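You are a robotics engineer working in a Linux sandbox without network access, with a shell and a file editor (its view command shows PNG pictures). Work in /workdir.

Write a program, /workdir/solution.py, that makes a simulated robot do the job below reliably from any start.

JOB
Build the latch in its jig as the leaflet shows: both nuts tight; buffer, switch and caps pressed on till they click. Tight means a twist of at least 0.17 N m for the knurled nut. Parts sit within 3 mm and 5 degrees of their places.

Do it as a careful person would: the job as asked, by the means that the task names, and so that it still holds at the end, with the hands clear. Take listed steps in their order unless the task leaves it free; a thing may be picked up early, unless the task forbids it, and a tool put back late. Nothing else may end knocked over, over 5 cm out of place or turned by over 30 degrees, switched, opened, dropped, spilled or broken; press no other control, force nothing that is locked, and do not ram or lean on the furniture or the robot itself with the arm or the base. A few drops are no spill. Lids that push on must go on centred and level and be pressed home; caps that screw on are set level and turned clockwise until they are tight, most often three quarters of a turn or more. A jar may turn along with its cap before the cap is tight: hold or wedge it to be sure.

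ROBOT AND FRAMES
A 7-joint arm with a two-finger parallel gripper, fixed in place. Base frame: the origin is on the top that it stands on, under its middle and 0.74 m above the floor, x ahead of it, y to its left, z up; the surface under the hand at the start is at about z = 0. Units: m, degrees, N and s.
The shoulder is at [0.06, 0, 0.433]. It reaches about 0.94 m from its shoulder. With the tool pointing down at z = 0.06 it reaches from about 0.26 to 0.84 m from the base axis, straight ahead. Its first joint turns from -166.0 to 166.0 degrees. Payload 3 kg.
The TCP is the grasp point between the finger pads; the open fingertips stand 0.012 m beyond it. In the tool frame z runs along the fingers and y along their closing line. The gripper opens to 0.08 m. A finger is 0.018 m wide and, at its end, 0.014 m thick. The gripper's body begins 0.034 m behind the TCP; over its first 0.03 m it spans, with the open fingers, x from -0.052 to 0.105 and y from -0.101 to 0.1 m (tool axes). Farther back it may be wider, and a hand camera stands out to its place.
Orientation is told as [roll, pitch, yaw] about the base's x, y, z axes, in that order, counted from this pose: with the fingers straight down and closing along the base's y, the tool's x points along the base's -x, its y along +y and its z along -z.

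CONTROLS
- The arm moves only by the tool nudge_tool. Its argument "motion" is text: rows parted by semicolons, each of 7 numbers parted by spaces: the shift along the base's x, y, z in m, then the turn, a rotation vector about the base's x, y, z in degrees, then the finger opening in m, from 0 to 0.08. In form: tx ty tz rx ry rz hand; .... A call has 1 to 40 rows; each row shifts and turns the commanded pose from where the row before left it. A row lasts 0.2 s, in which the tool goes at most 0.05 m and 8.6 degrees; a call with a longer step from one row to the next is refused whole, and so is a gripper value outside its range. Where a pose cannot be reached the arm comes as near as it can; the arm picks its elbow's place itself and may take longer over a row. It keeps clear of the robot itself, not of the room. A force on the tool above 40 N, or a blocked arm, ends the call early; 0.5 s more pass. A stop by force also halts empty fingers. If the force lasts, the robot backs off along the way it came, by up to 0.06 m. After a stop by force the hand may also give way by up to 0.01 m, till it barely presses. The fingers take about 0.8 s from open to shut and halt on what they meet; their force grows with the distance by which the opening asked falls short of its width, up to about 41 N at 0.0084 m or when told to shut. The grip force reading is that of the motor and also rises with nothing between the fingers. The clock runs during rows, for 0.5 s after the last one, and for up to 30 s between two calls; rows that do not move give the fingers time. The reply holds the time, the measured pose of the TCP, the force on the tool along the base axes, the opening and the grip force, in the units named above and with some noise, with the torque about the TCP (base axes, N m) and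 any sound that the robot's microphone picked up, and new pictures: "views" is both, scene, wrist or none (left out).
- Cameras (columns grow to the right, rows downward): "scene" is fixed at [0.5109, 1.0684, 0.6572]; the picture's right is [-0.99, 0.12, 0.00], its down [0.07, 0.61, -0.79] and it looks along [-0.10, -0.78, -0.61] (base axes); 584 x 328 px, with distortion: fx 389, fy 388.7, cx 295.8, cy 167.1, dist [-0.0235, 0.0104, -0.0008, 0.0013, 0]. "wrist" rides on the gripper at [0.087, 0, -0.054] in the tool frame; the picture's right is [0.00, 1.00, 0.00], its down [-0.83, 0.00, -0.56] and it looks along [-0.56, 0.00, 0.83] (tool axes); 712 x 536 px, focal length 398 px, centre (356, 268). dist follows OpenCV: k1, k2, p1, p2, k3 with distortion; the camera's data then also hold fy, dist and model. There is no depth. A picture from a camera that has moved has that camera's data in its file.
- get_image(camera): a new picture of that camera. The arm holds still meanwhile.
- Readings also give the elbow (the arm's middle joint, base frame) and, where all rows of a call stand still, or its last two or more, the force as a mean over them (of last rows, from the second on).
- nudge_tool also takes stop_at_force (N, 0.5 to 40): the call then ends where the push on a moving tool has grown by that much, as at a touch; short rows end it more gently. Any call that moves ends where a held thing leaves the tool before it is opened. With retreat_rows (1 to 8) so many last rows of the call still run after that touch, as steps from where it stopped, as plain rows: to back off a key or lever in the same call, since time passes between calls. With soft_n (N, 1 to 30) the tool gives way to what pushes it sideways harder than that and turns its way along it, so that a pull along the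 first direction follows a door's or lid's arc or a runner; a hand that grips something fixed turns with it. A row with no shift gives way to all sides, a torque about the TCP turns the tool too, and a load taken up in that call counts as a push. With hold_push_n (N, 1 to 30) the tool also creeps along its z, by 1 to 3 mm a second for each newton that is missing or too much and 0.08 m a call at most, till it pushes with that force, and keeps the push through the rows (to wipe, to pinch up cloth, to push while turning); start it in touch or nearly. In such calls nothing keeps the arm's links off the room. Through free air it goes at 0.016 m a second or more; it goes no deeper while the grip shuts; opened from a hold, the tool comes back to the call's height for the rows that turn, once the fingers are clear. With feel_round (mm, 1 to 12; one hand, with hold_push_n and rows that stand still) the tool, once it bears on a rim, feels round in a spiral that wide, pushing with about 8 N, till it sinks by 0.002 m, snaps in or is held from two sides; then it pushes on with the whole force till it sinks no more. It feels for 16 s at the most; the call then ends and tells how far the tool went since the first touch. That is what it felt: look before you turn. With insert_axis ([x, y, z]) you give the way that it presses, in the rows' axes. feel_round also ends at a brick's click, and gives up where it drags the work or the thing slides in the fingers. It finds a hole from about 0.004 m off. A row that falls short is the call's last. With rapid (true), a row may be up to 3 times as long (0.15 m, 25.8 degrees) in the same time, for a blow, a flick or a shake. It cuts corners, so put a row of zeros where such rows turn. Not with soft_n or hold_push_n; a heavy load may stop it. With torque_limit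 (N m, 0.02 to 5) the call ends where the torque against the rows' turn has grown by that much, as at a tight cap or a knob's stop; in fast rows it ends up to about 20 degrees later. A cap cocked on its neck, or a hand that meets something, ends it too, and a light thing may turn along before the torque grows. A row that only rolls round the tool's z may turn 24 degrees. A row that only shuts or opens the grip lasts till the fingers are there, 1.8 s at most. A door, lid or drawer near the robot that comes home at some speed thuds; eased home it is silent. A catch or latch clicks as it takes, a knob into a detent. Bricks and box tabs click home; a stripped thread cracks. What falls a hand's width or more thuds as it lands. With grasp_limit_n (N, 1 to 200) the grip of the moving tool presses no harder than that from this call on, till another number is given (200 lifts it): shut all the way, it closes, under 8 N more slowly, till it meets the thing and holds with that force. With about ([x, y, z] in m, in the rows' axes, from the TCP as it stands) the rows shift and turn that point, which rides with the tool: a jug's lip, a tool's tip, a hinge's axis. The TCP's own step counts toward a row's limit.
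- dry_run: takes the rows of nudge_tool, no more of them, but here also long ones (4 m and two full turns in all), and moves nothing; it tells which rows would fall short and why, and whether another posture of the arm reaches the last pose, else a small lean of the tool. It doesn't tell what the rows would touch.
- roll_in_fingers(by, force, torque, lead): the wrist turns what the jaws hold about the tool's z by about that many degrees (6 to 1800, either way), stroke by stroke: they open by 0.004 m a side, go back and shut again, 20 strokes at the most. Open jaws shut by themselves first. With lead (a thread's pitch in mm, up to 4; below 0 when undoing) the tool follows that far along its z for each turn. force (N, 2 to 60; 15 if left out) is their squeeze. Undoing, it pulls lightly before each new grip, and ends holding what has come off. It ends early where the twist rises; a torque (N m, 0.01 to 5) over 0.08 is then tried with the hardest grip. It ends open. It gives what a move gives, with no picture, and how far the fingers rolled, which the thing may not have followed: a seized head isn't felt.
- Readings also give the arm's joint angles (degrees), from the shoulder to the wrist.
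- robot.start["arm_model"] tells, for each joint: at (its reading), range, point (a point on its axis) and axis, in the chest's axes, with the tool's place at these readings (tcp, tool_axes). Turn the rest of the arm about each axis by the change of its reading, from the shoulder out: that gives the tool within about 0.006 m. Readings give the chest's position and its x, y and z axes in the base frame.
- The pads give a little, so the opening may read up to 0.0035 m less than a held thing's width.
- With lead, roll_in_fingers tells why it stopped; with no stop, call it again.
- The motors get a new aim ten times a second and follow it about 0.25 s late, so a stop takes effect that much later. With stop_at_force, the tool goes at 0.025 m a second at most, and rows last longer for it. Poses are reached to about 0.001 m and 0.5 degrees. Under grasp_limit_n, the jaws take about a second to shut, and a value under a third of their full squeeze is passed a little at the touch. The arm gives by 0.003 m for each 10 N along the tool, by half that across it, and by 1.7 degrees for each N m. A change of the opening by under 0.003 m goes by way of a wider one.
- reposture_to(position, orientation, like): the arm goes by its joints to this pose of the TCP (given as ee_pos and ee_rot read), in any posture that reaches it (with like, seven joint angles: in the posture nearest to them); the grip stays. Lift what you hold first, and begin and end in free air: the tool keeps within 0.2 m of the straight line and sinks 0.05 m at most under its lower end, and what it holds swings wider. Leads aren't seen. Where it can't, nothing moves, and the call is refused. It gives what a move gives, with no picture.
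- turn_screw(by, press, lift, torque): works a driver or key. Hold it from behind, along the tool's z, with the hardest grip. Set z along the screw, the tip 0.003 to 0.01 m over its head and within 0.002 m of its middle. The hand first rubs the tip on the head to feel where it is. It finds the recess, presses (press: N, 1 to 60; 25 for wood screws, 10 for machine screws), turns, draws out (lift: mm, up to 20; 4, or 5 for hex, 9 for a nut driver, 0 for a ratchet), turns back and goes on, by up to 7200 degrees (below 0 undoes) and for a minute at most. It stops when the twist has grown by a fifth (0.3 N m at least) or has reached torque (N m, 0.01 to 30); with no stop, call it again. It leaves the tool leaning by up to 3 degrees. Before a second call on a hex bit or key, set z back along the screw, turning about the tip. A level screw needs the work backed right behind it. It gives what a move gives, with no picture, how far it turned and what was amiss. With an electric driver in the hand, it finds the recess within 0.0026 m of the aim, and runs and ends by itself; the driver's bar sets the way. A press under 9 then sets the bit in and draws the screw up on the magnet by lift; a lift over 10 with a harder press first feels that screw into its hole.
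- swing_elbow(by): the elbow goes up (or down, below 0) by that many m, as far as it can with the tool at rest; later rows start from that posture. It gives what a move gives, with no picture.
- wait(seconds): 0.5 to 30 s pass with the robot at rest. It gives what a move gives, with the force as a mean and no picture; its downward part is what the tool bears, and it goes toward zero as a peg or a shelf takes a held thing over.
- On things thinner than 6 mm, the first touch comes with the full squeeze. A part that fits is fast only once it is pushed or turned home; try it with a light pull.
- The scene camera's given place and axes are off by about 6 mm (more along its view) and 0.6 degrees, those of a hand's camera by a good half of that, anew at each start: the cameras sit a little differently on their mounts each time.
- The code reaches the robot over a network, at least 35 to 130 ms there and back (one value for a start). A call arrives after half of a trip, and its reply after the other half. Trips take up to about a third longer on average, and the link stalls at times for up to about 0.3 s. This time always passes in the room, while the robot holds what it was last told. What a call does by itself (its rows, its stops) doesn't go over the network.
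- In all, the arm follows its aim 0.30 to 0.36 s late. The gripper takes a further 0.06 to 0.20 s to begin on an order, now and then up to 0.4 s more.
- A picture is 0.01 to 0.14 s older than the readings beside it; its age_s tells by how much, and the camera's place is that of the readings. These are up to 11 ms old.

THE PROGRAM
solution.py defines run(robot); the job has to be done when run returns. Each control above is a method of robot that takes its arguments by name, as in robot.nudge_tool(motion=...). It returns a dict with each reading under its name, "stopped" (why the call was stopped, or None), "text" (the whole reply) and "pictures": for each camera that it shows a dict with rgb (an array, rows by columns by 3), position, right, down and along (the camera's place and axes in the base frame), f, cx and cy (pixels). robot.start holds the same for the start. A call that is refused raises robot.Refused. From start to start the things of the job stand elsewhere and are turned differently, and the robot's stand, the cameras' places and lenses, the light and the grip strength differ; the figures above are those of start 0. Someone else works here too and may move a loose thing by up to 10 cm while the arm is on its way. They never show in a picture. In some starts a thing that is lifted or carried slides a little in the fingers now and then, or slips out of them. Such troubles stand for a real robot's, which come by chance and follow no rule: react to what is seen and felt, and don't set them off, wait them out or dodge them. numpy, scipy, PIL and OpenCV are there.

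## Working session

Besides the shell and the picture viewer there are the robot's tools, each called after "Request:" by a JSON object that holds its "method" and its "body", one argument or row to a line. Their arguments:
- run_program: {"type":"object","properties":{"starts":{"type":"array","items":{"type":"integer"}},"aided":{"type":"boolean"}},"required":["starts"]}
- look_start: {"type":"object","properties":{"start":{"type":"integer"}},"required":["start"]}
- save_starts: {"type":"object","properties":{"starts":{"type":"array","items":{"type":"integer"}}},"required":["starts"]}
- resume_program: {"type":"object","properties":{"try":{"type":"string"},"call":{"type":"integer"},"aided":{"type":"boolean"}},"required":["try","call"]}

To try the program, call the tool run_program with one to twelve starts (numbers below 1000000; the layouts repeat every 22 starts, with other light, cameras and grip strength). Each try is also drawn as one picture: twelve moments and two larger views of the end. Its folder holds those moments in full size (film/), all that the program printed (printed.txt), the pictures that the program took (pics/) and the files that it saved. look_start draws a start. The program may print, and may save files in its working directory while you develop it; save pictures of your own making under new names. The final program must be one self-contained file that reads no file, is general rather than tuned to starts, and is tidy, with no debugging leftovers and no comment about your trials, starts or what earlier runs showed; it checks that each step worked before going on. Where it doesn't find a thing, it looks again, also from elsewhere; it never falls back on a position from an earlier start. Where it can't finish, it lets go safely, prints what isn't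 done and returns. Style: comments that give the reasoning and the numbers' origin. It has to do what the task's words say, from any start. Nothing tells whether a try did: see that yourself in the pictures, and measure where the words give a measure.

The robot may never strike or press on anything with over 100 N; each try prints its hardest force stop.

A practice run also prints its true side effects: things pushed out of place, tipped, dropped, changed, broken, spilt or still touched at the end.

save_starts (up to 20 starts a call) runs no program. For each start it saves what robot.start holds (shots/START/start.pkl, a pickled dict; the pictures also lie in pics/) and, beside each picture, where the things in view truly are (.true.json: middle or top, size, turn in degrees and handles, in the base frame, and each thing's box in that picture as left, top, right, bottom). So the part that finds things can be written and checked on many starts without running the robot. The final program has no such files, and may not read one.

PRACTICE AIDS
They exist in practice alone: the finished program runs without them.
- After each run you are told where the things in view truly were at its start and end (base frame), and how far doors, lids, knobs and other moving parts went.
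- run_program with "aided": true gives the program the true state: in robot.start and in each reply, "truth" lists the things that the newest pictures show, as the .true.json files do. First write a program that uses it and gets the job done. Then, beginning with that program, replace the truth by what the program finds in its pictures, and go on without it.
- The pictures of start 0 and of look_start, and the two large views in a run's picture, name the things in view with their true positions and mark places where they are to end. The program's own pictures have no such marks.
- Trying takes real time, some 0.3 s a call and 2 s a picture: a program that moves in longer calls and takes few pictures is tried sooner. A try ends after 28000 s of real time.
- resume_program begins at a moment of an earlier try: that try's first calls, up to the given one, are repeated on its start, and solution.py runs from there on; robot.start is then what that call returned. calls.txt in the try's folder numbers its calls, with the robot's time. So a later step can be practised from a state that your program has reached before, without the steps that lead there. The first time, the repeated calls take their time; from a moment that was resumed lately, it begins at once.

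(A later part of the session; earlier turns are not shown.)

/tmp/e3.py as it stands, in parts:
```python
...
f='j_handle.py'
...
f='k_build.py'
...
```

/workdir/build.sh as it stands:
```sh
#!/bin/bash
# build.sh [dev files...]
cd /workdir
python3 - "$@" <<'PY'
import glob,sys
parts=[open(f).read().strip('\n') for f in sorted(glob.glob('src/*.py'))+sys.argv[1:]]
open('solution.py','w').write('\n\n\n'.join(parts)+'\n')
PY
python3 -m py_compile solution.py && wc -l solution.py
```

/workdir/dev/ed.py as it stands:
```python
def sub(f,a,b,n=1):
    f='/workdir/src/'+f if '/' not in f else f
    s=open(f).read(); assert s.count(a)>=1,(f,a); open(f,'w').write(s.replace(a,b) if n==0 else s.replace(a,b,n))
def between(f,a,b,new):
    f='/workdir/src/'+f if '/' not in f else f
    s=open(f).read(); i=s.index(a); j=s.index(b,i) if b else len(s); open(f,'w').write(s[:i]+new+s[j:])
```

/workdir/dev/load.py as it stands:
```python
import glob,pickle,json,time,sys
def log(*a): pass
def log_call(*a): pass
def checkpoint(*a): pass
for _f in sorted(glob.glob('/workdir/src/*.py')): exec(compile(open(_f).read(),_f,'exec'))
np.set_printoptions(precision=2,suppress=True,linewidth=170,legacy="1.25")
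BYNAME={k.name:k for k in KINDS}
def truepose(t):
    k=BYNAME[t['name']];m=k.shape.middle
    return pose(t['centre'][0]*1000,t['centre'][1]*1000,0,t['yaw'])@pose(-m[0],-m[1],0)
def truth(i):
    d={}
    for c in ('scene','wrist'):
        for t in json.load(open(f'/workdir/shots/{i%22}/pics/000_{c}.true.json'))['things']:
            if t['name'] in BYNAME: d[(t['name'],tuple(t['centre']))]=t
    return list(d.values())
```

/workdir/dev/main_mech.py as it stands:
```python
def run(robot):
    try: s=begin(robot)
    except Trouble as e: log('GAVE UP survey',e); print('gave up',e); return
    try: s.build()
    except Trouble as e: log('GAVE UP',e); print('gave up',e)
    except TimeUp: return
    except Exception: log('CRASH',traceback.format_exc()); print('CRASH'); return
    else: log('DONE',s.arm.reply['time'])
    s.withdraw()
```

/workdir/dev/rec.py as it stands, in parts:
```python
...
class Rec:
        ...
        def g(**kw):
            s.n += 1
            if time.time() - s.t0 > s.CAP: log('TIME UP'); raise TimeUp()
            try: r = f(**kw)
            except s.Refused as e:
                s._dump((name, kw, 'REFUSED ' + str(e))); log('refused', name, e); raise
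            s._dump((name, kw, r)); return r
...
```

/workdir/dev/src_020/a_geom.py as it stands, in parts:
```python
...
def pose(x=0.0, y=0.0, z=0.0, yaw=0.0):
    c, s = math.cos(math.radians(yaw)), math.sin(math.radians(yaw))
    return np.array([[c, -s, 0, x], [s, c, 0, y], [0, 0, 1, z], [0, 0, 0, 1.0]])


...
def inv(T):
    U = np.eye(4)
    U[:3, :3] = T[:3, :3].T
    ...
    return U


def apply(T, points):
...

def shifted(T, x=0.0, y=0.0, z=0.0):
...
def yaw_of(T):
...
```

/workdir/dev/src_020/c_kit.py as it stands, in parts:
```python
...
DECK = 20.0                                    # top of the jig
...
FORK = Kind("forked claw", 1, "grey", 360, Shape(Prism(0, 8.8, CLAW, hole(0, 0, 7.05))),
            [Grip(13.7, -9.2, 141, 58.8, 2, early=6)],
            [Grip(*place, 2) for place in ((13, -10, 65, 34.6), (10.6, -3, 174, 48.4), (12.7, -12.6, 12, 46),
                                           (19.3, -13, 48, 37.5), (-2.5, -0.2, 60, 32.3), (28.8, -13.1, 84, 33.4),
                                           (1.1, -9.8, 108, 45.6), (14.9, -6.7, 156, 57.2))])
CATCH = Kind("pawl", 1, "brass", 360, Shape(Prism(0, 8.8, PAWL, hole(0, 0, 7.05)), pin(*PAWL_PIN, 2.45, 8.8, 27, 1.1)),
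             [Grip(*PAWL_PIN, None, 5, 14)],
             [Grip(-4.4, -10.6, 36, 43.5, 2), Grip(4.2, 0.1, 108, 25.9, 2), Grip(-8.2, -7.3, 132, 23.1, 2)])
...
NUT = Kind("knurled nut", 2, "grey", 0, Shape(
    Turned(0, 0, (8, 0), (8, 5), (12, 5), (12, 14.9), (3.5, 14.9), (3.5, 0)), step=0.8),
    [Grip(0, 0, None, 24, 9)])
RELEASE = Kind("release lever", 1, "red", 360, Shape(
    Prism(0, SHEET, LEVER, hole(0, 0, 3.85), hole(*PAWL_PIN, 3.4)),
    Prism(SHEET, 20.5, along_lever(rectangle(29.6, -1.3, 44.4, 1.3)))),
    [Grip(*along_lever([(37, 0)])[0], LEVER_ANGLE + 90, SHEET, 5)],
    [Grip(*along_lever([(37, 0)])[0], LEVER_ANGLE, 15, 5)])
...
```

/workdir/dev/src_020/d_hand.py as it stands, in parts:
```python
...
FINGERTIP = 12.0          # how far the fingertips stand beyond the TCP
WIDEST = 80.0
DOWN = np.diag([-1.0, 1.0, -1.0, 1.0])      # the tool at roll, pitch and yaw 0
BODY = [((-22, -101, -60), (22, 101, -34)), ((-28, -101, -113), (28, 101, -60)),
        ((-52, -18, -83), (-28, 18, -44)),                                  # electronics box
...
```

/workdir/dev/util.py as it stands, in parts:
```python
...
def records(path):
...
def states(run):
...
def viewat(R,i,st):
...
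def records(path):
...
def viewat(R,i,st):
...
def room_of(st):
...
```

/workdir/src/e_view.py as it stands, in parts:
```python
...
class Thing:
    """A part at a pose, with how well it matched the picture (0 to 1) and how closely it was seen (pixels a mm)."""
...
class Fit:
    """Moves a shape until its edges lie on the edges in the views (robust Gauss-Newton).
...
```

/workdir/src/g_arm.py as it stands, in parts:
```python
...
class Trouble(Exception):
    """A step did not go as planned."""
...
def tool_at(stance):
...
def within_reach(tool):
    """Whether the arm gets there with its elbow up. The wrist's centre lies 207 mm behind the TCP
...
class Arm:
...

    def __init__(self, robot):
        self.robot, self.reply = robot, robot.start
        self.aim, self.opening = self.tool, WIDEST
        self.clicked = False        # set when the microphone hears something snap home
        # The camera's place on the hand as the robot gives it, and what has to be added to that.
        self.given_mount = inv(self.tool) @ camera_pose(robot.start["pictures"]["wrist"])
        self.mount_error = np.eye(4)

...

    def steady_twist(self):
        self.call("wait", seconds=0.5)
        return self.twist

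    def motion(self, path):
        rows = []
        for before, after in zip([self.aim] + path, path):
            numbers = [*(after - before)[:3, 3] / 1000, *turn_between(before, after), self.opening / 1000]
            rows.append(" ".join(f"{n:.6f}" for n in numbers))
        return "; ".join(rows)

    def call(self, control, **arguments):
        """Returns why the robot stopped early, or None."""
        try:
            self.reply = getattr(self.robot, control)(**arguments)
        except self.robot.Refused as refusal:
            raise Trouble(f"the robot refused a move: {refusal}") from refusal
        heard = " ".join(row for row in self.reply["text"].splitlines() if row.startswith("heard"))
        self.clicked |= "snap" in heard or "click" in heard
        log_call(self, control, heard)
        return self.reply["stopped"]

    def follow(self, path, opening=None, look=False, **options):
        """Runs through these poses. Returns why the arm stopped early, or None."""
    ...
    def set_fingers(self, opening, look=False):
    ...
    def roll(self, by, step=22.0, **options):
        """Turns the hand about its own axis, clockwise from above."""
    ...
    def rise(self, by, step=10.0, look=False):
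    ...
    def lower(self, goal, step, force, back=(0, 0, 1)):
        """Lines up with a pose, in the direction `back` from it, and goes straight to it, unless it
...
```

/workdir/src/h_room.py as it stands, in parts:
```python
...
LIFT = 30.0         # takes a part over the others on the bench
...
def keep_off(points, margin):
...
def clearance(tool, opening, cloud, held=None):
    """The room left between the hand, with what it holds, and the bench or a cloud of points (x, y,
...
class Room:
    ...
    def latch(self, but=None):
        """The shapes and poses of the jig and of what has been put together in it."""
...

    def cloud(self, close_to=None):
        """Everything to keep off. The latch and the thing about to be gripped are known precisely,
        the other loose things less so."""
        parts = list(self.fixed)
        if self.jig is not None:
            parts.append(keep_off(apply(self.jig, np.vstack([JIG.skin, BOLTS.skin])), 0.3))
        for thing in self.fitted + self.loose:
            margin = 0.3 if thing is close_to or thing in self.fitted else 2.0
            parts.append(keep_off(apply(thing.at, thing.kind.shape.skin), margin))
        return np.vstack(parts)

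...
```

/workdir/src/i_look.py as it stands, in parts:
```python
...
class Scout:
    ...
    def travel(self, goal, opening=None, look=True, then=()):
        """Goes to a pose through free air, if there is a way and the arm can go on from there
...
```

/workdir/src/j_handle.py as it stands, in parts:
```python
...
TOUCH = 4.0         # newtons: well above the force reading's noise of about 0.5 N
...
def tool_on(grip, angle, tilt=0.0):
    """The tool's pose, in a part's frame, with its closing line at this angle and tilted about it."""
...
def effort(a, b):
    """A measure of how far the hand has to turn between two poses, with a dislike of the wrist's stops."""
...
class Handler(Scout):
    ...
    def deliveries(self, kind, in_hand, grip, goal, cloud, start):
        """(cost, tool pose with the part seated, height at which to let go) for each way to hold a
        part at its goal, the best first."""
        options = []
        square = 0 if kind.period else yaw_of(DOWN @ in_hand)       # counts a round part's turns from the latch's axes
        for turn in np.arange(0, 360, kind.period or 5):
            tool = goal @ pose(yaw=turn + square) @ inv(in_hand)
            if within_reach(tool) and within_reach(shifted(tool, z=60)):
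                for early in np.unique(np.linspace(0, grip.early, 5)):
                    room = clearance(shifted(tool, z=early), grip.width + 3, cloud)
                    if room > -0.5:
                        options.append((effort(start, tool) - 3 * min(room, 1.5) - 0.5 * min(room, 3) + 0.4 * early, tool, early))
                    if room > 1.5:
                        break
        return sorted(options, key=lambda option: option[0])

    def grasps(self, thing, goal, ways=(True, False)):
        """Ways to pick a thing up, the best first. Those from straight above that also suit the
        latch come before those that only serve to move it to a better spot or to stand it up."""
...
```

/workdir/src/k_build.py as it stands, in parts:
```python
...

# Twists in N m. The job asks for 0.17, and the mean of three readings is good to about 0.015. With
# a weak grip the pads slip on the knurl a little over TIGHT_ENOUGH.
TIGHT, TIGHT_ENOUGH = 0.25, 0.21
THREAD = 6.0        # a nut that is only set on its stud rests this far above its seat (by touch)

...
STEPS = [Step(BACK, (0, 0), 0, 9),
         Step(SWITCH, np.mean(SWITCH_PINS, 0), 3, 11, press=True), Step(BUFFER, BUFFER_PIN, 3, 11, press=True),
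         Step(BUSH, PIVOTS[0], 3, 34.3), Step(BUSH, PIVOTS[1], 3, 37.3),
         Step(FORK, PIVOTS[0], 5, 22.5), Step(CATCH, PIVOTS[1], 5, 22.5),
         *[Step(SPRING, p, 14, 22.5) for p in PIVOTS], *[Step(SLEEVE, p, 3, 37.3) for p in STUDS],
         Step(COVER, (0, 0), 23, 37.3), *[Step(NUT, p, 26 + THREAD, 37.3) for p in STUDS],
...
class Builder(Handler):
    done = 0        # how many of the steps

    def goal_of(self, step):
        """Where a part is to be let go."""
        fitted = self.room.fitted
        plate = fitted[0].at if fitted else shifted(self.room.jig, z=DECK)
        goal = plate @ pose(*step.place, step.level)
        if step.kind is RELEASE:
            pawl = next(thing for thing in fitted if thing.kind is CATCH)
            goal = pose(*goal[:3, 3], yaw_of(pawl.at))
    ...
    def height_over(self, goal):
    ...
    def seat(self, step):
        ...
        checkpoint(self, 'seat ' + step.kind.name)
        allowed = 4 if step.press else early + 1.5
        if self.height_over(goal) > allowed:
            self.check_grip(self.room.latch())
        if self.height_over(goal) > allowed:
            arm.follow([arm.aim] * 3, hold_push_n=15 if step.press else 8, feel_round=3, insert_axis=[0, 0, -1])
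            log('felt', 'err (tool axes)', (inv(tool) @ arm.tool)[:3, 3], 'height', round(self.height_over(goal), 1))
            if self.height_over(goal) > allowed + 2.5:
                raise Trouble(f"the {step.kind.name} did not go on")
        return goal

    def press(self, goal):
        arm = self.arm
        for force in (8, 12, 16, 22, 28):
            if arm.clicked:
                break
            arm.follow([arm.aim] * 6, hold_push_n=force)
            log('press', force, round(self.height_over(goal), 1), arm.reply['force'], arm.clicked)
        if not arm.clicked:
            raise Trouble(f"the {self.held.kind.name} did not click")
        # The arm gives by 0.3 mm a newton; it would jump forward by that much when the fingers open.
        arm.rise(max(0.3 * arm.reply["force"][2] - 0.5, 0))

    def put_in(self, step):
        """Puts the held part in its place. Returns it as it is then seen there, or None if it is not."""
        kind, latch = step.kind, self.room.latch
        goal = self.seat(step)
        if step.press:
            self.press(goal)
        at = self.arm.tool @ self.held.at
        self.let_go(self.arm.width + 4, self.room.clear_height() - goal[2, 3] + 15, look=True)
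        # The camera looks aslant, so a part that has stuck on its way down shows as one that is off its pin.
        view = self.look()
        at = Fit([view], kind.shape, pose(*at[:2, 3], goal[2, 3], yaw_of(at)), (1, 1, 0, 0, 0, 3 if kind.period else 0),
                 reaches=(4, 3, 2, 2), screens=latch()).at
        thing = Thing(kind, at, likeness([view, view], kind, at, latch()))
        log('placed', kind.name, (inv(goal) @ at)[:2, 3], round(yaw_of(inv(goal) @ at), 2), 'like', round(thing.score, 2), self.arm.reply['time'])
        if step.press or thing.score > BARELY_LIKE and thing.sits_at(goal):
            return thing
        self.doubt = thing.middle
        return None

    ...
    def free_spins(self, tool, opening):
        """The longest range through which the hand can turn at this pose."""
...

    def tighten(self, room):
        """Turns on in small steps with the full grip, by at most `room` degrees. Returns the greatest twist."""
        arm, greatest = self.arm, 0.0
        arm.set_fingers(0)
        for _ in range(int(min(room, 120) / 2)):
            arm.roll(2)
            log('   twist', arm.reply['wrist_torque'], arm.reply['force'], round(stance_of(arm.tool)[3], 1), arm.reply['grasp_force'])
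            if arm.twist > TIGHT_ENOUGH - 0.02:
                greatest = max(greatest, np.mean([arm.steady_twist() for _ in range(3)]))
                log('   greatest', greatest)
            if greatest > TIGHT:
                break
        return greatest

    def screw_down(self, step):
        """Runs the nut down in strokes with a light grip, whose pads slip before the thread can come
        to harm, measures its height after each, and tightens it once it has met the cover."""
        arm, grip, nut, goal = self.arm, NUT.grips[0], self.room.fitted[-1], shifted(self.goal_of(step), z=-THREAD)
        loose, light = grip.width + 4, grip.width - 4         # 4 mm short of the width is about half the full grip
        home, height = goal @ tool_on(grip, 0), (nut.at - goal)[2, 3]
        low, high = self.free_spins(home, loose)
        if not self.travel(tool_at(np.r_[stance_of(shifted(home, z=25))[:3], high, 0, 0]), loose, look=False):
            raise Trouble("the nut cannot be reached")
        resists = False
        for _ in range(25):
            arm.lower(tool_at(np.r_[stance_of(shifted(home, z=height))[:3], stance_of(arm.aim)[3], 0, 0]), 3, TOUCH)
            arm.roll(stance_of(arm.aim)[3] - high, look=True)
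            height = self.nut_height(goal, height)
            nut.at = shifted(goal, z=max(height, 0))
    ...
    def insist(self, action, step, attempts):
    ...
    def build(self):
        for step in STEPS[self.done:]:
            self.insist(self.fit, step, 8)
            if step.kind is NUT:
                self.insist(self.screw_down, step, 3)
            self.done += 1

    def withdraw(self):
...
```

```bash
cd /workdir && export OMP_NUM_THREADS=1 && cat > /tmp/u3.py <<'E'
exec(open('/workdir/dev/util.py').read())
for run in sys.argv[1:]:
    R=records(run);S=states(run);print(run)
    for n,tag,st in S:
        if tag.startswith('seat') or tag in('stroke','trouble','survey'): continue
        room=room_of(st);P=[t for t in room.fitted if t.kind is CATCH]
        if not P: continue
        i=max(j for j in range(n+1) if isinstance(R[j][2],dict) and (R[j][2].get('pictures') or {}).get('wrist'))
        v=viewat(R,i,st);out=[]
        for t in room.fitted:
            if t.kind in(CATCH,FORK,RELEASE):
                best=max((Fit([v],t.kind.shape,t.at@pose(yaw=y),(0.7,0.7,0,0,0,3),frame=pose(*t.at[:3,3]),reaches=(4,3,2,2),screens=room.latch(but=t)) for y in(-3,0,3)),key=lambda f:f.support)
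                rel=inv(room.fitted[0].at)@best.at
                out.append(f"{t.kind.name} {rel[:2,3]} {yaw_of(rel):.1f} s{best.support:.2f} n{best.count}")
        print('  ',n,tag,' | '.join(out))
E
python3 /tmp/u3.py 021_start38 021_start40 021_start43 021_start25; grep -h "over \|seat err\|felt" runs/021_*/log.txt | grep -c felt; for r in runs/021_*; do grep -B6 -A4 "felt" $r/log.txt | grep "felt\|seat err\|checkpoint seat" | cut -c1-130; done
```

```text
021_start38
   159 pawl forked claw [-27.98   2.52] 0.9 s0.89 n209 | pawl [29.59  7.15] -2.9 s0.87 n189
   189 coil spring forked claw [-28.43   2.63] -0.9 s0.91 n170 | pawl [29.43  6.17] -3.5 s0.89 n180
   217 coil spring forked claw [-27.96   1.61] 0.4 s0.70 n154 | pawl [29.64  5.91] -4.3 s0.77 n151
   245 spacer sleeve forked claw [-28.19   2.27] 0.5 s0.83 n166 | pawl [29.74  6.52] -4.1 s0.83 n149
   260 spacer sleeve forked claw [-28.01   2.27] -1.0 s0.69 n141 | pawl [29.71  6.28] -4.2 s0.84 n158
   274 cover plate forked claw [-28.64   2.78] -0.4 s0.46 n28 | pawl [29.1   6.68] -1.4 s0.55 n40
   288 knurled nut forked claw [-28.41   2.32] -0.0 s0.70 n20 | pawl [29.42  6.43] -1.7 s0.66 n35
   1029 knurled nut forked claw [-28.08   1.29] 0.9 s0.92 n59 | pawl [29.25  6.87] 0.8 s0.74 n54
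   1651 release lever forked claw [-28.1    2.38] -0.1 s0.76 n37 | pawl [29.09  6.36] 0.4 s0.63 n41 | release lever [30.4   5.11] -2.6 s0.94 n261
   1682 push cap forked claw [-28.14   1.82] 1.2 s0.94 n49 | pawl [29.69  6.69] -3.2 s0.58 n24 | release lever [30.08  5.74] -2.0 s0.91 n239
   1699 push cap forked claw [-28.11   1.93] 0.7 s0.56 n16 | pawl [29.43  6.59] -1.2 s0.65 n17 | release lever [30.12  5.2 ] -2.4 s0.92 n196
021_start40
   168 pawl forked claw [-28.     0.56] 0.5 s0.77 n198 | pawl [30.03  5.63] 0.9 s0.90 n187
   183 coil spring forked claw [-27.81   1.78] 0.3 s0.75 n166 | pawl [30.47  6.59] 0.7 s0.83 n185
   214 coil spring forked claw [-27.15   1.69] 1.6 s0.70 n160 | pawl [31.04  7.01] 1.4 s0.85 n149
   231 spacer sleeve forked claw [-28.51   2.2 ] 0.7 s0.77 n179 | pawl [30.02  6.79] 1.3 s0.81 n161
   245 spacer sleeve forked claw [-27.68   1.62] -0.2 s0.74 n136 | pawl [30.64  6.23] 1.4 s0.92 n142
   260 cover plate forked claw [-28.04   1.47] 4.1 s1.00 n14 | pawl [30.41  6.06] -0.2 s0.73 n41
   280 knurled nut forked claw [-28.13   1.51] 1.9 s0.63 n35 | pawl [30.16  5.73] 0.7 s0.94 n49
   853 knurled nut forked claw [-27.67   1.11] 2.3 s1.00 n15 | pawl [30.34  5.59] 1.9 s0.60 n45
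   1790 release lever forked claw [-27.85   1.61] 1.8 s0.57 n42 | pawl [30.6   6.27] 1.4 s0.58 n31 | release lever [31.12  5.89] 3.6 s0.84 n258
   1808 push cap forked claw [-28.24   1.55] 0.7 s0.94 n54 | pawl [30.39  5.55] -0.1 s0.68 n22 | release lever [30.3   5.59] 3.2 s0.93 n243
   1826 push cap forked claw [-28.22   1.57] 1.6 s0.86 n51 | pawl [30.3   5.47] -0.4 s0.63 n19 | release lever [30.19  5.84] 3.1 s0.94 n198
021_start43
   242 pawl forked claw [-28.    1.5] 0.2 s0.63 n205 | pawl [30.4   5.34] -0.6 s0.71 n188
   256 coil spring forked claw [-27.88   1.91] 0.3 s0.70 n170 | pawl [30.73  5.77] -0.4 s0.70 n175
   273 coil spring forked claw [-28.2    1.81] 0.2 s0.70 n163 | pawl [28.97  5.97] -1.0 s0.70 n151
   288 spacer sleeve forked claw [-27.93   1.81] 0.8 s0.72 n171 | pawl [29.53  6.37] -0.4 s0.68 n155
   302 spacer sleeve forked claw [-28.16   2.19] -0.6 s0.57 n142 | pawl [29.68  6.16] -1.1 s0.71 n155
   316 cover plate forked claw [-28.7    1.39] 5.1 s0.92 n13 | pawl [30.05  5.27] -4.8 s0.76 n41
   332 knurled nut forked claw [-28.94   1.45] 4.5 s0.75 n20 | pawl [30.47  5.86] -4.3 s0.72 n54
   771 knurled nut forked claw [-28.24   1.24] 2.0 s0.94 n16 | pawl [30.23  5.58] -2.1 s0.65 n49
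   1185 release lever forked claw [-28.13   0.84] 1.2 s0.43 n46 | pawl [30.1   5.21] 1.7 s0.41 n34 | release lever [29.64  4.78] 0.4 s0.86 n262
   1203 push cap forked claw [-27.84   0.95] 1.3 s0.86 n51 | pawl [30.31  5.67] -2.2 s0.48 n29 | release lever [29.8   5.48] 0.6 s0.87 n240
   1220 push cap forked claw [-27.78   0.05] 2.6 s0.85 n55 | pawl [30.23  5.4 ] -1.6 s0.59 n22 | release lever [29.93  4.87] 0.5 s0.89 n197
021_start25
   179 pawl forked claw [-28.62   0.98] 1.7 s0.54 n168 | pawl [29.55  5.44] 0.5 s0.82 n183
   195 coil spring forked claw [-28.64   2.13] 0.7 s0.69 n150 | pawl [29.66  6.13] 0.5 s0.87 n194
   211 coil spring forked claw [-27.72   1.72] -1.8 s0.75 n159 | pawl [29.78  6.03] 0.1 s0.81 n148
   227 spacer sleeve forked claw [-27.29   2.03] -2.1 s0.76 n169 | pawl [30.34  6.05] 0.2 s0.74 n155
   242 spacer sleeve forked claw [-27.65   1.81] -2.3 s0.62 n140 | pawl [29.77  5.98] -0.1 s0.87 n158
   290 cover plate forked claw [-28.37   1.18] 2.3 s0.94 n16 | pawl [29.67  5.53] -0.4 s0.64 n44
   308 knurled nut forked claw [-28.     0.86] 2.9 s0.67 n24 | pawl [29.73  5.55] -2.5 s0.56 n54
   696 knurled nut forked claw [-28.98   0.84] 1.5 s0.90 n21 | pawl [30.04  6.19] 0.9 s0.67 n49
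   1209 release lever forked claw [-28.75   1.06] -1.3 s0.00 n0 | pawl [29.86  5.47] -1.2 s0.72 n18 | release lever [30.37  5.81] 0.1 s0.89 n239
   1226 push cap forked claw [-28.59   1.51] 0.5 s1.00 n14 | pawl [30.09  5.79] -1.4 s0.70 n20 | release lever [30.33  5.81] 0.3 s0.79 n192
   1245 push cap forked claw [-28.75   1.35] 1.9 s0.75 n16 | pawl [29.26  5.28] -3.2 s0.58 n24 | release lever [30.53  6.08] 0.2 s0.93 n194
60
[44] seat err [-1.28  0.09  8.63] [ 0.05 -0.2  -0.09] [2.7, 1.0, -3.0] height 8.5
[44] checkpoint seat back plate
[46] felt err (tool axes) [ 0.11 -0.02 -0.03] height 0.1
[190] seat err [-0.42  0.46  7.28] [-0.    0.01 -0.24] [0.0, -1.0, 0.7] height 7.3
[190] checkpoint seat coil spring
[192] felt err (tool axes) [ 0.24 -0.55  0.02] height -0.1
[303] seat err [ 0.44 -0.05  3.82] [ 0.18 -0.09  0.21] [-0.4, 0.1, 0.4] height 3.8
[303] checkpoint seat knurled nut
[305] felt err (tool axes) [-0.35  0.46  1.08] height -1.1
[691] seat err [-0.46  1.27  4.68] [ 0.01 -0.23  0.18] [-0.1, -0.4, 0.4] height 4.7
[691] checkpoint seat knurled nut
[693] felt err (tool axes) [-0.04  0.68  0.63] height -0.6
[1204] seat err [-0.32 -1.1  10.9 ] [-0.24  0.16 -0.1 ] [0.3, 1.2, 0.3] height 10.9
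[1204] checkpoint seat release lever
[1206] felt err (tool axes) [0.46 0.27 1.2 ] height 0.2
[1220] seat err [0.14 0.56 6.74] [0.13 0.04 0.07] [-0.2, 0.0, 0.3] height 6.7
[1220] checkpoint seat push cap
[1222] felt err (tool axes) [-0.54  0.22 -0.04] height 0.0
[1239] seat err [0.34 0.56 6.86] [-0.19 -0.18  0.03] [-0.4, -0.1, 1.4] height 6.9
[1239] checkpoint seat push cap
[1241] felt err (tool axes) [-0.36 -0.24 -0.07] height 0.0
[34] seat err [-0.05 -0.2   8.1 ] [-0.16 -0.01  0.11] [0.0, 0.8, -2.4] height 8.0
[34] checkpoint seat back plate
[36] felt err (tool axes) [-0.32  0.39 -0.4 ] height 0.6
[80] seat err [1.49 0.06 6.74] [ 0.09  0.11 -0.04] [0.4, 0.0, -0.2] height 6.7
[80] checkpoint seat rubber buffer
[82] felt err (tool axes) [-0.76  0.52  0.47] height -0.4
[97] seat err [ 0.52  0.12 29.39] [-0.22  0.19 -0.09] [0.1, 0.9, -0.6] height 29.4
[97] checkpoint seat flanged bush
[99] felt err (tool axes) [-0.73  1.55  0.02] height 0.0
[127] seat err [ 1.96 -0.12 17.93] [-0.   -0.3  -0.07] [0.0, -0.9, -0.1] height 18.0
[127] checkpoint seat forked claw
[129] felt err (tool axes) [-1.04  1.26 -1.7 ] height 2.4
[171] seat err [-0.72 -1.31  8.6 ] [-0.06 -0.13  0.28] [0.1, -0.1, 0.0] height 8.6
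[171] checkpoint seat coil spring
[173] felt err (tool axes) [-0.19  0.02  0.6 ] height -0.6
[190] seat err [0.38 0.28 7.65] [ 0.07 -0.25 -0.15] [0.0, 0.0, -0.7] height 7.6
[190] checkpoint seat coil spring
[192] felt err (tool axes) [-0.42  1.16  2.05] height -2.1
[221] seat err [ 0.08 -0.28 32.27] [ 0.05  0.18 -0.16] [0.3, 0.8, -1.3] height 32.3
[221] checkpoint seat spacer sleeve
[223] felt err (tool axes) [-0.3   0.75  0.43] height -0.4
[237] seat err [-0.17  0.01 33.  ] [ 0.   -0.06  0.15] [-0.9, 0.1, 0.2] height 33.0
[237] checkpoint seat spacer sleeve
[239] felt err (tool axes) [-0.05  0.64 -0.2 ] height 0.2
[267] seat err [ 1.65 -0.35  5.29] [ 0.05 -0.23 -0.05] [0.4, 0.6, 0.0] height 5.3
[267] checkpoint seat knurled nut
[269] felt err (tool axes) [-1.32  1.31  0.62] height -0.6
[1627] seat err [0.26 0.09 6.81] [0.05 0.18 0.26] [1.7, 0.1, -0.2] height 6.8
[1627] checkpoint seat push cap
[1629] felt err (tool axes) [-0.46  0.31 -0.21] height 0.2
[37] seat err [-0.11 -0.13  6.15] [ 0.02 -0.05  0.14] [1.0, 1.5, -2.2] height 6.2
[37] checkpoint seat back plate
[39] felt err (tool axes) [ 0.08 -0.63  0.15] height -0.1
[102] seat err [ 0.51  0.23 32.99] [ 0.26 -0.02  0.02] [0.2, -0.6, 0.1] height 33.0
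[102] checkpoint seat flanged bush
[104] felt err (tool axes) [-0.96 -0.31 -0.09] height 0.1
[203] seat err [ 0.43  0.48 32.57] [-0.15 -0.08  0.09] [0.7, -1.0, -0.5] height 32.6
[203] checkpoint seat spacer sleeve
[205] felt err (tool axes) [ 0.39 -0.97 -0.08] height 0.0
[234] seat err [-0.86 -0.63 14.68] [-0.01 -0.22 -0.13] [-1.0, -0.9, -1.8] height 14.6
[234] checkpoint seat cover plate
[236] felt err (tool axes) [-0.19 -1.63  0.41] height 0.1
[42] seat err [ 1.02 -0.27  8.06] [ 0.24  0.14 -0.05] [-0.1, 0.0, -2.6] height 8.0
[42] checkpoint seat back plate
[44] felt err (tool axes) [-0.42  0.33  0.14] height 0.1
[73] seat err [ 0.14 -0.14  7.02] [-0.08 -0.23  0.35] [0.1, 0.3, 0.3] height 7.0
[73] checkpoint seat rubber buffer
[75] felt err (tool axes) [-0.86  0.56  1.27] height -1.2
[90] seat err [-0.56  0.53 29.57] [0.17 0.21 0.01] [0.6, -0.1, -0.2] height 29.6
[90] checkpoint seat flanged bush
[92] felt err (tool axes) [-0.14 -0.27  0.43] height -0.4
[135] seat err [ 0.54 -0.43 16.4 ] [-0.    0.04 -0.2 ] [0.4, 0.1, -1.8] height 16.4
[135] checkpoint seat forked claw
[137] felt err (tool axes) [-1.37  0.17 -0.01] height 0.7
[165] seat err [ 0.97  1.27 17.77] [ 0.09 -0.73  0.39] [0.3, 0.1, 0.6] height 18.0
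[165] checkpoint seat pawl
[167] felt err (tool axes) [ 5.86 -2.46 -6.91] height 7.4
[201] seat err [-0.36  0.15  3.46] [-0.06  0.04 -0.64] [1.7, 1.9, 0.4] height 3.5
[201] checkpoint seat coil spring
[203] felt err (tool axes) [-1.63  1.57  0.42] height -0.4
[245] seat err [ 0.2   0.69 33.13] [ 0.2   0.07 -0.15] [1.0, -0.7, 1.1] height 33.1
[245] checkpoint seat spacer sleeve
[247] felt err (tool axes) [-0.05  0.09 -0.13] height 0.1
[290] seat err [-0.74 -0.14  4.53] [ 0.2  -0.31 -0.11] [0.7, 0.8, 0.7] height 4.5
[290] checkpoint seat knurled nut
[292] felt err (tool axes) [0.06 1.34 0.16] height -0.2
[845] seat err [-0.05  0.82  6.77] [ 0.21 -0.06  0.34] [0.4, -0.7, 0.9] height 6.8
[845] checkpoint seat push cap
[847] felt err (tool axes) [-0.5  -0.03  0.02] height -0.0
[863] seat err [0.62 0.33 7.06] [0.01 0.08 0.24] [-0.9, 0.3, 0.9] height 7.1
[863] checkpoint seat push cap
[865] felt err (tool axes) [-0.32  0.23 -0.36] height 0.4
[48] seat err [-0.1  -0.    3.74] [ 0.04 -0.05 -0.1 ] [-0.3, 0.3, -2.0] height 3.7
[48] checkpoint seat back plate
[50] felt err (tool axes) [-0.14 -0.28  0.16] height -0.2
[79] seat err [ 0.18 -0.58  7.18] [ 0.32 -0.01  0.53] [1.0, 0.8, 0.5] height 7.2
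[79] checkpoint seat rubber buffer
[81] felt err (tool axes) [-0.71 -0.27  1.11] height -1.1
[96] seat err [ 0.25  0.05 29.66] [-0.07 -0.21  0.06] [0.4, 0.3, -0.3] height 29.7
[96] checkpoint seat flanged bush
[98] felt err (tool axes) [-1.84 -0.21  1.15] height -1.1
[154] seat err [-1.16 -0.06 17.1 ] [-0.14 -0.22 -0.31] [-0.2, 0.2, -1.4] height 17.2
[154] checkpoint seat pawl
[156] felt err (tool axes) [-0.85  2.43  0.91] height -0.9
[184] seat err [-1.    0.46  8.53] [ 0.07 -0.18 -0.02] [-0.1, 0.7, 0.6] height 8.5
[184] checkpoint seat coil spring
[186] felt err (tool axes) [-0.3   0.56 -0.04] height 0.0
[1676] seat err [ 0.29 -0.81  6.85] [ 0.07 -0.14  0.73] [0.0, 0.8, 0.1] height 6.8
[1676] checkpoint seat push cap
[1678] felt err (tool axes) [ 0.23 -0.44 -0.24] height 0.2
[1693] seat err [ 0.62 -0.41  7.13] [-0.08  0.2   0.04] [-0.7, 0.8, 0.0] height 7.1
[1693] checkpoint seat push cap
[1695] felt err (tool axes) [0.23 0.07 0.27] height -0.3
[71] seat err [0.23 1.06 6.81] [-0.09 -0.12  0.01] [-0.2, -0.3, 0.8] height 6.8
[71] checkpoint seat rubber buffer
[73] felt err (tool axes) [-1.67 -0.37  1.4 ] height -1.4
[104] seat err [-0.49  0.49 32.39] [ 0.07 -0.24 -0.01] [1.2, -0.4, 0.0] height 32.4
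[104] checkpoint seat flanged bush
[106] felt err (tool axes) [-0.88 -0.65  0.62] height -0.6
[163] seat err [ 0.69  0.8  17.07] [ 0.21 -0.06 -0.06] [0.6, 0.4, -0.2] height 17.0
[163] checkpoint seat pawl
[165] felt err (tool axes) [ 3.41 -0.31  2.21] height -1.8
[209] seat err [ 0.73 -0.54  7.33] [-0.1   0.05 -0.06] [0.5, -0.1, 0.3] height 7.3
[209] checkpoint seat coil spring
[211] felt err (tool axes) [-0.18 -1.87  0.47] height -0.4
[226] seat err [ 0.38 -0.56 32.33] [-0.12  0.01 -0.03] [1.9, 2.1, 0.0] height 32.3
[226] checkpoint seat spacer sleeve
[228] felt err (tool axes) [-1.07  0.13 -0.04] height 0.0
[275] seat err [0.31 0.64 3.71] [ 0.08 -0.06  0.04] [0.3, -0.5, 0.2] height 3.7
[275] checkpoint seat knurled nut
[277] felt err (tool axes) [-0.96  0.64  0.29] height -0.2
[848] seat err [-0.46  0.35  3.65] [-0.03  0.06  0.24] [-0.7, -0.5, 0.6] height 3.6
[848] checkpoint seat knurled nut
[850] felt err (tool axes) [-1.87 -0.93  1.36] height -1.3
[1785] seat err [ 0.33  0.5  11.68] [ 0.22 -0.12  0.32] [-0.8, 1.2, -0.3] height 11.8
[1785] checkpoint seat release lever
[1787] felt err (tool axes) [-0.42  0.18  0.43] height -0.9
[1802] seat err [-0.59 -0.05  6.01] [-0.02 -0.31 -0.13] [1.3, 0.0, -0.1] height 6.0
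[1802] checkpoint seat push cap
[1804] felt err (tool axes) [-0.12 -0.03  0.29] height -0.3
[1820] seat err [0.66 0.05 6.71] [0.08 0.15 0.02] [-0.2, 0.2, -0.1] height 6.7
[1820] checkpoint seat push cap
[1822] felt err (tool axes) [-0.22 -0.04  0.79] height -0.8
[50] seat err [ 1.   -0.04  7.59] [-0.03 -0.09 -0.02] [-1.0, 0.3, 0.6] height 7.6
[50] checkpoint seat sensor switch
[52] felt err (tool axes) [ 0.1  -0.45  0.01] height 0.0
[67] seat err [-0.3   0.24  6.97] [ 0.02 -0.2   0.15] [0.4, 0.3, 0.6] height 7.0
[67] checkpoint seat rubber buffer
[69] felt err (tool axes) [-0.6  -0.33  0.93] height -1.0
[88] seat err [ 0.47  0.34 29.47] [-0.01 -0.18 -0.21] [-0.4, 1.2, 0.8] height 29.5
[88] checkpoint seat flanged bush
[90] felt err (tool axes) [-2.76  0.13  1.25] height -1.2
[150] seat err [-0.49  0.68 18.39] [ 0.08 -0.04  0.05] [0.3, 0.9, 0.3] height 18.4
[150] checkpoint seat pawl
[152] felt err (tool axes) [-1.14  0.22  0.94] height -0.6
[959] seat err [0.62 0.76 7.01] [-0.24 -0.01 -1.18] [-1.6, 0.2, 0.4] height 7.0
[959] checkpoint seat push cap
[961] felt err (tool axes) [-0.42  0.19 -0.01] height 0.0
[85] seat err [-0.83  0.66  8.26] [-0.11  0.07 -0.18] [0.1, 0.7, 0.5] height 8.3
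[85] checkpoint seat sensor switch
[87] felt err (tool axes) [ 0.   -0.48 -0.26] height 0.3
[103] seat err [-0.54  0.34  7.65] [ 0.13 -0.35  0.15] [-0.6, -0.1, 0.8] height 7.7
[103] checkpoint seat rubber buffer
[105] felt err (tool axes) [ 6.71 -3.91 -1.36] height 1.3
[131] seat err [-0.32 -0.49  6.94] [-0.09  0.15  0.  ] [1.1, 0.3, 0.1] height 6.9
[131] checkpoint seat rubber buffer
[133] felt err (tool axes) [-2.67 -0.85  1.16] height -1.2
[162] seat err [-0.32  1.04 34.67] [ 0.1  -0.14  0.03] [1.0, -0.2, 0.3] height 34.7
[162] checkpoint seat flanged bush
[164] felt err (tool axes) [-1.16  0.26  0.14] height -0.1
[268] seat err [-1.11  0.5   8.74] [-0.15 -0.04 -0.59] [0.4, -0.3, 0.5] height 8.7
[268] checkpoint seat coil spring
[270] felt err (tool axes) [-1.12  1.77  0.43] height -0.4
[1180] seat err [ 0.55 -0.19 13.48] [-0.1   0.17  0.18] [0.5, -0.3, 0.0] height 13.4
[1180] checkpoint seat release lever
[1182] felt err (tool axes) [0.97 0.53 1.11] height -1.2
[1197] seat err [0.9  0.21 6.31] [0.03 0.09 0.  ] [0.6, -0.9, -0.8] height 6.3
[1197] checkpoint seat push cap
[1199] felt err (tool axes) [-0.84  0.37 -0.52] height 0.5
```

```bash
cd /workdir && cp -r src dev/src_021 && cat > /tmp/e1.py <<'E'
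exec(open('/workdir/dev/ed.py').read())
sub('d_hand.py','WIDEST = 80.0\n','WIDEST = 80.0\nSWING = 12.0              # coming off a part, the fingers open about this much wider for a moment, whatever is asked\n')
sub('g_arm.py','''        self.clicked = False        # set when the microphone hears something snap home
''','''        self.clicked = False        # set when the microphone hears something snap home
        self.popped = None          # where the hand was when it heard something come off its catch
''')
between('g_arm.py','    def steady_twist','    def motion','')
sub('g_arm.py','''        log_call(self, control, heard)
''','''        if "pop" in heard:
            self.popped = self.tool[:3, 3]
        log_call(self, control, heard)
''')
between('j_handle.py','                    room = clearance(shifted(tool, z=early), grip.width + 3, cloud)','        return sorted(options, key=lambda option: option[0])\n\n    def grasps','''                    room = clearance(shifted(tool, z=early), grip.width + 3, cloud)
                    if room > -0.5:
                        # A finger that swings against a neighbour turns it or levers it off its catch.
                        spare = clearance(shifted(tool, z=early), grip.width + SWING, cloud)
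                        ease = 3 * min(room, 1.5) + 0.5 * min(room, 3) + 2 * min(spare, 1.5)
                        options.append((effort(start, tool) - ease + 0.4 * early, tool, early))
                        if min(room, spare) > 1.5:
                            break
''')
between('k_build.py','# Twists in N m.','THREAD =','''# Twists in N m. The job asks for 0.17, and the mean of three readings is good to about 0.012. With
# the weakest grip the pads slip on the knurl a little over TIGHT_ENOUGH.
TIGHT, TIGHT_ENOUGH = 0.27, 0.21
''')
between('k_build.py','    def tighten','    def screw_down','''    def tighten(self, room):
        """Turns on in small steps with the full grip, by at most `room` degrees. Returns the greatest
        twist, which comes and goes every 30 degrees once the pads ride over the knurl."""
        arm, twists, greatest = self.arm, [0.0, 0.0], 0.0
        arm.set_fingers(0)
        for _ in range(int(min(room, 90) / 2)):
            arm.roll(2)
            twists.append(arm.twist)
            greatest = max(greatest, np.mean(twists[-3:]))
            if greatest > TIGHT:
                break
        log('   twists', round(greatest, 3), arm.reply['grasp_force'], [int(round(100 * t)) for t in twists[2:]])
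        return greatest

''')
sub('k_build.py','''                raise Trouble(f"the {step.kind.name} did not go on")
''','''                raise Trouble(f"the {step.kind.name} did not go on")
            if step.kind.period and not step.press:
                # The hand is left to one side, and each millimetre of that turns the pawl by 3 degrees.
                arm.follow([shifted(tool, z=max(self.height_over(goal), 0))] * 3, stop_at_force=2 * TOUCH)
                log('centred', (inv(tool) @ arm.tool)[:3, 3], arm.reply['force'])
''')
between('k_build.py','    def press(self, goal):','    def put_in','''    def press(self):
        """Pushes ever harder until there is a click. Returns whether there was one."""
        arm = self.arm
        for force in (8, 12, 16, 22, 28):
            if arm.clicked:
                break
            arm.follow([arm.aim] * 6, hold_push_n=force)
            log('press', force, arm.tool[2, 3], arm.reply['force'], arm.clicked)
        # The arm gives by 0.3 mm a newton; it would jump forward by that much when the fingers open.
        arm.rise(max(0.3 * arm.reply["force"][2] - 0.5, 0))
        return arm.clicked

    def press_again(self, thing):
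        """Presses on a fitted part with the shut fingertips. Returns whether it clicked."""
        arm, cloud = self.arm, self.room.cloud(but=thing)
        tools = [thing.at @ pose(x, y, thing.kind.shape.high[2] + FINGERTIP, yaw) @ DOWN
                 for x, y in itertools.product((0, -3, 3), repeat=2) for yaw in range(0, 360, 15)]
        tool = max(filter(within_reach, tools), key=lambda tool: clearance(tool, 0, cloud), default=None)
        arm.clicked = False
        if tool is not None and clearance(tool, 0, cloud) > -0.5 and self.travel(shifted(tool, z=LIFT), 0, look=False):
            arm.lower(shifted(tool, z=-3), 1, TOUCH)
            self.press()
            arm.rise(LIFT)
        log('pressed again', thing.kind.name, arm.clicked)
        return arm.clicked

    def mend(self, _):
        """A pop means that a part has come off its catch; most likely the one nearest to the hand."""
        if self.arm.popped is not None:
            pressed = [thing for thing, step in zip(self.room.fitted, STEPS) if step.press]
            pressed.sort(key=lambda thing: np.linalg.norm(thing.middle - self.arm.popped))
            if pressed and not any(self.press_again(thing) for thing in pressed):
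                self.unfastened.append(pressed[0].kind.name)
            self.arm.popped = None

''')
sub('k_build.py','''        if step.press:
            self.press(goal)
''','''        if step.press and not self.press():
            raise Trouble(f"the {kind.name} did not click")
''')
sub('k_build.py','''    done = 0        # how many of the steps
''','''    def __init__(self, robot):
        super().__init__(robot)
        self.done = 0               # how many of the steps
        self.unfastened = []        # names of parts that seem to have come off their catches for good
''')
sub('k_build.py','''            self.done += 1
''','''            self.insist(self.mend, step, 2)
            self.done += 1
''')
sub('k_build.py','''        low, high = self.free_spins(home, loose)''','''        low, high = self.free_spins(home, grip.width + SWING)''')
sub('h_room.py','def cloud(self, close_to=None):','def cloud(self, close_to=None, but=None):')
sub('h_room.py','''            margin = 0.3 if thing is close_to or thing in self.fitted else 2.0
            parts.append(keep_off(apply(thing.at, thing.kind.shape.skin), margin))
''','''            if thing is not but:
                margin = 0.3 if thing is close_to or thing in self.fitted else 2.0
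                parts.append(keep_off(apply(thing.at, thing.kind.shape.skin), margin))
''')
E
python3 /tmp/e1.py && export OMP_NUM_THREADS=1 && cat > /tmp/u4.py <<'E'
exec(open('/workdir/dev/util.py').read())
for yaw in (0,100,230):
  b=Builder.__new__(Builder);room=b.room=Room();room.jig=pose(480,250,0,yaw)
  plate=shifted(room.jig,z=DECK);print('yaw',yaw)
  for st in STEPS:
    goal=plate@pose(*st.place,st.level)
    if room.fitted:
        cloud=room.cloud();g=st.kind.grips[0]
        t0=time.time();o=b.deliveries(st.kind,inv(tool_on(g,g.angle or 0)),g,goal,cloud,tool_at((400,0,100,0,0,0)))
        out=[]
        for c,tool,early in o[:3]:
            ax=(inv(plate)@tool)[:3,1];t=shifted(tool,z=early)
            out.append(f"{c:.1f} a{math.degrees(math.atan2(ax[1],ax[0]))%180:.0f} e{early:.1f} {clearance(t,g.width+3,cloud):.1f}/{clearance(t,g.width+12,cloud):.1f}")
        print('  ',st.kind.name,round(time.time()-t0,2),' | '.join(out))
    room.fitted.append(Thing(st.kind,shifted(goal,z=-THREAD*(st.kind is NUT))))
    if st.kind is NUT: print('      spins',b.free_spins(room.fitted[-1].at@tool_on(NUT.grips[0],0),36),b.free_spins(room.fitted[-1].at@tool_on(NUT.grips[0],0),28))
    if yaw==0:
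      res=[]
      for thing,s2 in zip(room.fitted,STEPS):
        if s2.press:
            cloud=room.cloud(but=thing)
            tools=[thing.at@pose(x,y,thing.kind.shape.high[2]+FINGERTIP,y_)@DOWN for x,y in itertools.product((0,-3,3),repeat=2) for y_ in range(0,360,15)]
            res.append((thing.kind.name,round(max(clearance(t,0,cloud) for t in tools if within_reach(t)),1)))
      print('        again',res)
E
python3 /tmp/u4.py
```

```text
yaw 0
        again []
   sensor switch 0.02 -7.9 a0 e0.0 2.7/2.7
        again [('sensor switch', 10.6)]
   rubber buffer 0.2 
        again [('sensor switch', 10.6), ('rubber buffer', 3.0)]
   flanged bush 1.43 -5.2 a140 e8.0 2.5/1.7 | -5.1 a135 e8.0 2.1/1.7 | -4.8 a145 e8.0 2.7/1.3
        again [('sensor switch', 10.6), ('rubber buffer', 3.0)]
   flanged bush 1.15 -7.8 a10 e0.0 3.7/1.7 | -7.7 a15 e0.0 3.9/1.7 | -7.7 a20 e0.0 3.9/1.7
        again [('sensor switch', 10.6), ('rubber buffer', 3.0)]
   forked claw 0.04 -6.5 a141 e4.5 2.2/2.2 | -2.3 a141 e3.0 0.7/0.7
        again [('sensor switch', 10.6), ('rubber buffer', 3.0)]
   pawl 0.0 
        again [('sensor switch', 10.6), ('rubber buffer', 3.0)]
   coil spring 1.39 -7.0 a135 e3.8 2.4/2.4 | -6.9 a140 e3.8 2.5/2.5 | -6.0 a145 e3.8 2.1/1.2
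        again [('sensor switch', 10.6), ('rubber buffer', 3.0)]
   coil spring 1.19 -6.7 a10 e1.2 1.8/1.5 | -6.4 a170 e3.8 3.1/1.4 | -6.3 a175 e3.8 4.1/1.3
        again [('sensor switch', 10.6), ('rubber buffer', 3.0)]
   spacer sleeve 0.32 -7.2 a35 e0.0 2.4/2.4 | -6.2 a40 e0.0 1.4/1.4 | -6.1 a35 e0.0 2.4/2.4
        again [('sensor switch', 10.6), ('rubber buffer', 3.0)]
   spacer sleeve 0.48 -8.6 a90 e0.0 3.2/2.7 | -8.5 a85 e0.0 3.7/2.7 | -8.4 a80 e0.0 3.3/2.7
        again [('sensor switch', 10.6), ('rubber buffer', 3.0)]
   cover plate 0.01 -8.4 a90 e0.0 7.1/9.2
        again [('sensor switch', -4.6), ('rubber buffer', -6.1)]
   knurled nut 0.38 -9.0 a125 e0.0 11.3/13.3 | -8.9 a130 e0.0 11.3/11.6 | -8.9 a120 e0.0 11.4/14.7
      spins (-90, 180) (-90, 180)
        again [('sensor switch', -4.6), ('rubber buffer', -6.1)]
   knurled nut 0.37 -9.0 a115 e0.0 8.7/8.5 | -8.9 a120 e0.0 7.0/6.5 | -8.9 a110 e0.0 10.7/10.7
      spins (60, 180) (-90, 180)
        again [('sensor switch', -4.6), ('rubber buffer', -6.1)]
   release lever 0.01 -8.7 a141 e0.0 4.7/4.7
        again [('sensor switch', -4.6), ('rubber buffer', -6.1)]
   push cap 0.33 -9.0 a120 e0.0 3.7/3.7 | -8.9 a115 e0.0 3.7/3.7 | -8.8 a110 e0.0 3.7/3.7
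        again [('sensor switch', -4.6), ('rubber buffer', -6.1), ('push cap', 5.9)]
   push cap 0.41 -8.2 a90 e0.0 2.3/2.3 | -7.6 a10 e0.0 2.6/2.6 | -7.1 a15 e0.0 1.7/1.7
        again [('sensor switch', -4.6), ('rubber buffer', -6.1), ('push cap', 5.9), ('push cap', 6.0)]
yaw 100
   sensor switch 0.03 -8.6 a0 e0.0 2.7/2.7 | -6.0 a0 e0.0 2.7/2.7
   rubber buffer 0.21 1.9 a180 e0.0 0.8/-2.2 | 7.1 a175 e0.0 -0.4/-2.7
   flanged bush 1.39 -4.6 a140 e8.0 2.5/1.7 | -4.3 a135 e8.0 2.1/1.7 | -4.3 a145 e8.0 2.7/1.3
   flanged bush 1.2 -8.9 a20 e0.0 3.9/1.7 | -8.8 a15 e0.0 3.9/1.7 | -8.8 a10 e0.0 3.7/1.7
   forked claw 0.03 -4.8 a141 e4.5 2.2/2.2 | -0.6 a141 e3.0 0.7/0.7
   pawl 0.01 -0.8 a0 e0.0 0.2/0.2
   coil spring 1.43 -6.4 a15 e5.0 1.8/1.8 | -6.3 a140 e3.8 2.5/2.5 | -6.2 a135 e3.8 2.4/2.4
   coil spring 1.18 -7.6 a10 e1.2 1.8/1.5 | -7.1 a10 e2.5 1.8/1.8 | -7.0 a5 e3.8 3.1/1.4
   spacer sleeve 0.27 -8.3 a35 e0.0 2.4/2.4 | -7.4 a40 e0.0 1.4/1.4 | -2.3 a30 e0.0 0.5/0.5
   spacer sleeve 0.46 -9.0 a25 e0.0 5.1/6.5 | -8.9 a30 e0.0 5.3/7.9 | -8.9 a20 e0.0 4.3/5.1
   cover plate 0.01 -7.9 a90 e0.0 7.1/9.2
   knurled nut 0.39 -9.0 a15 e0.0 8.0/7.8 | -8.9 a10 e0.0 7.2/6.7 | -8.9 a20 e0.0 9.5/9.5
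      spins (-90, 180) (-90, 180)
   knurled nut 0.41 -9.0 a25 e0.0 11.3/14.4 | -8.9 a30 e0.0 11.3/14.7 | -8.9 a20 e0.0 11.3/13.0
      spins (-30, 100) (-90, 180)
   release lever 0.01 -7.1 a141 e0.0 4.7/4.7
   push cap 0.37 -7.5 a120 e0.0 3.7/3.7 | -7.5 a105 e0.0 2.8/2.8 | -7.5 a110 e0.0 3.7/3.7
   push cap 0.38 -8.6 a10 e0.0 2.6/2.6 | -8.2 a15 e0.0 1.7/1.7 | -7.6 a90 e0.0 2.3/2.3
yaw 230
   sensor switch 0.03 -7.6 a0 e0.0 2.7/2.7 | -7.1 a180 e0.0 2.7/2.7
   rubber buffer 0.22 3.4 a180 e0.0 0.8/-2.2 | 8.5 a175 e0.0 -0.4/-2.7
   flanged bush 1.01 -4.4 a140 e8.0 2.5/1.7 | -4.3 a135 e8.0 2.1/1.7 | -3.9 a145 e8.0 2.7/1.3
   flanged bush 0.91 -8.2 a20 e0.0 3.9/1.7 | -8.1 a15 e0.0 3.9/1.7 | -8.0 a25 e0.0 2.5/1.7
   forked claw 0.0 
   pawl 0.01 0.7 a180 e0.0 0.2/0.2
   coil spring 1.02 -6.2 a135 e3.8 2.4/2.4 | -6.1 a140 e3.8 2.5/2.5 | -5.5 a15 e5.0 1.8/1.8
   coil spring 1.14 -6.9 a10 e1.2 1.8/1.5 | -6.4 a10 e2.5 1.8/1.8 | -6.2 a5 e3.8 3.1/1.4
   spacer sleeve 0.23 -8.1 a35 e0.0 2.4/2.4 | -7.3 a40 e0.0 1.4/1.4 | -6.3 a35 e0.0 2.4/2.4
   spacer sleeve 0.39 -9.0 a70 e0.0 3.3/2.9 | -8.9 a65 e0.0 4.3/4.2 | -8.9 a75 e0.0 3.0/2.7
   cover plate 0.0 
   knurled nut 0.3 -9.0 a70 e0.0 11.4/14.7 | -8.9 a75 e0.0 11.3/14.7 | -8.9 a65 e0.0 11.4/14.7
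      spins (-90, 180) (-90, 180)
   knurled nut 0.3 -9.0 a70 e0.0 11.4/14.7 | -8.9 a65 e0.0 11.4/14.7 | -8.9 a75 e0.0 11.3/14.7
      spins (-80, 50) (-90, 180)
   release lever 0.01 -5.4 a141 e0.0 4.7/4.7
   push cap 0.39 -8.4 a105 e0.0 2.8/2.8 | -8.4 a110 e0.0 3.7/3.7 | -8.3 a115 e0.0 3.7/3.7
   push cap 0.4 -8.3 a90 e0.0 2.3/2.3 | -7.8 a10 e0.0 2.6/2.6 | -7.5 a15 e0.0 1.7/1.7
```

```bash
cd /workdir && python3 - <<'E'
exec(open('/workdir/dev/ed.py').read())
sub('k_build.py','self.free_spins(home, grip.width + SWING)','self.free_spins(home, loose)')
E
./build.sh dev/rec.py dev/main_mech.py
```

```text
2181 solution.py
```

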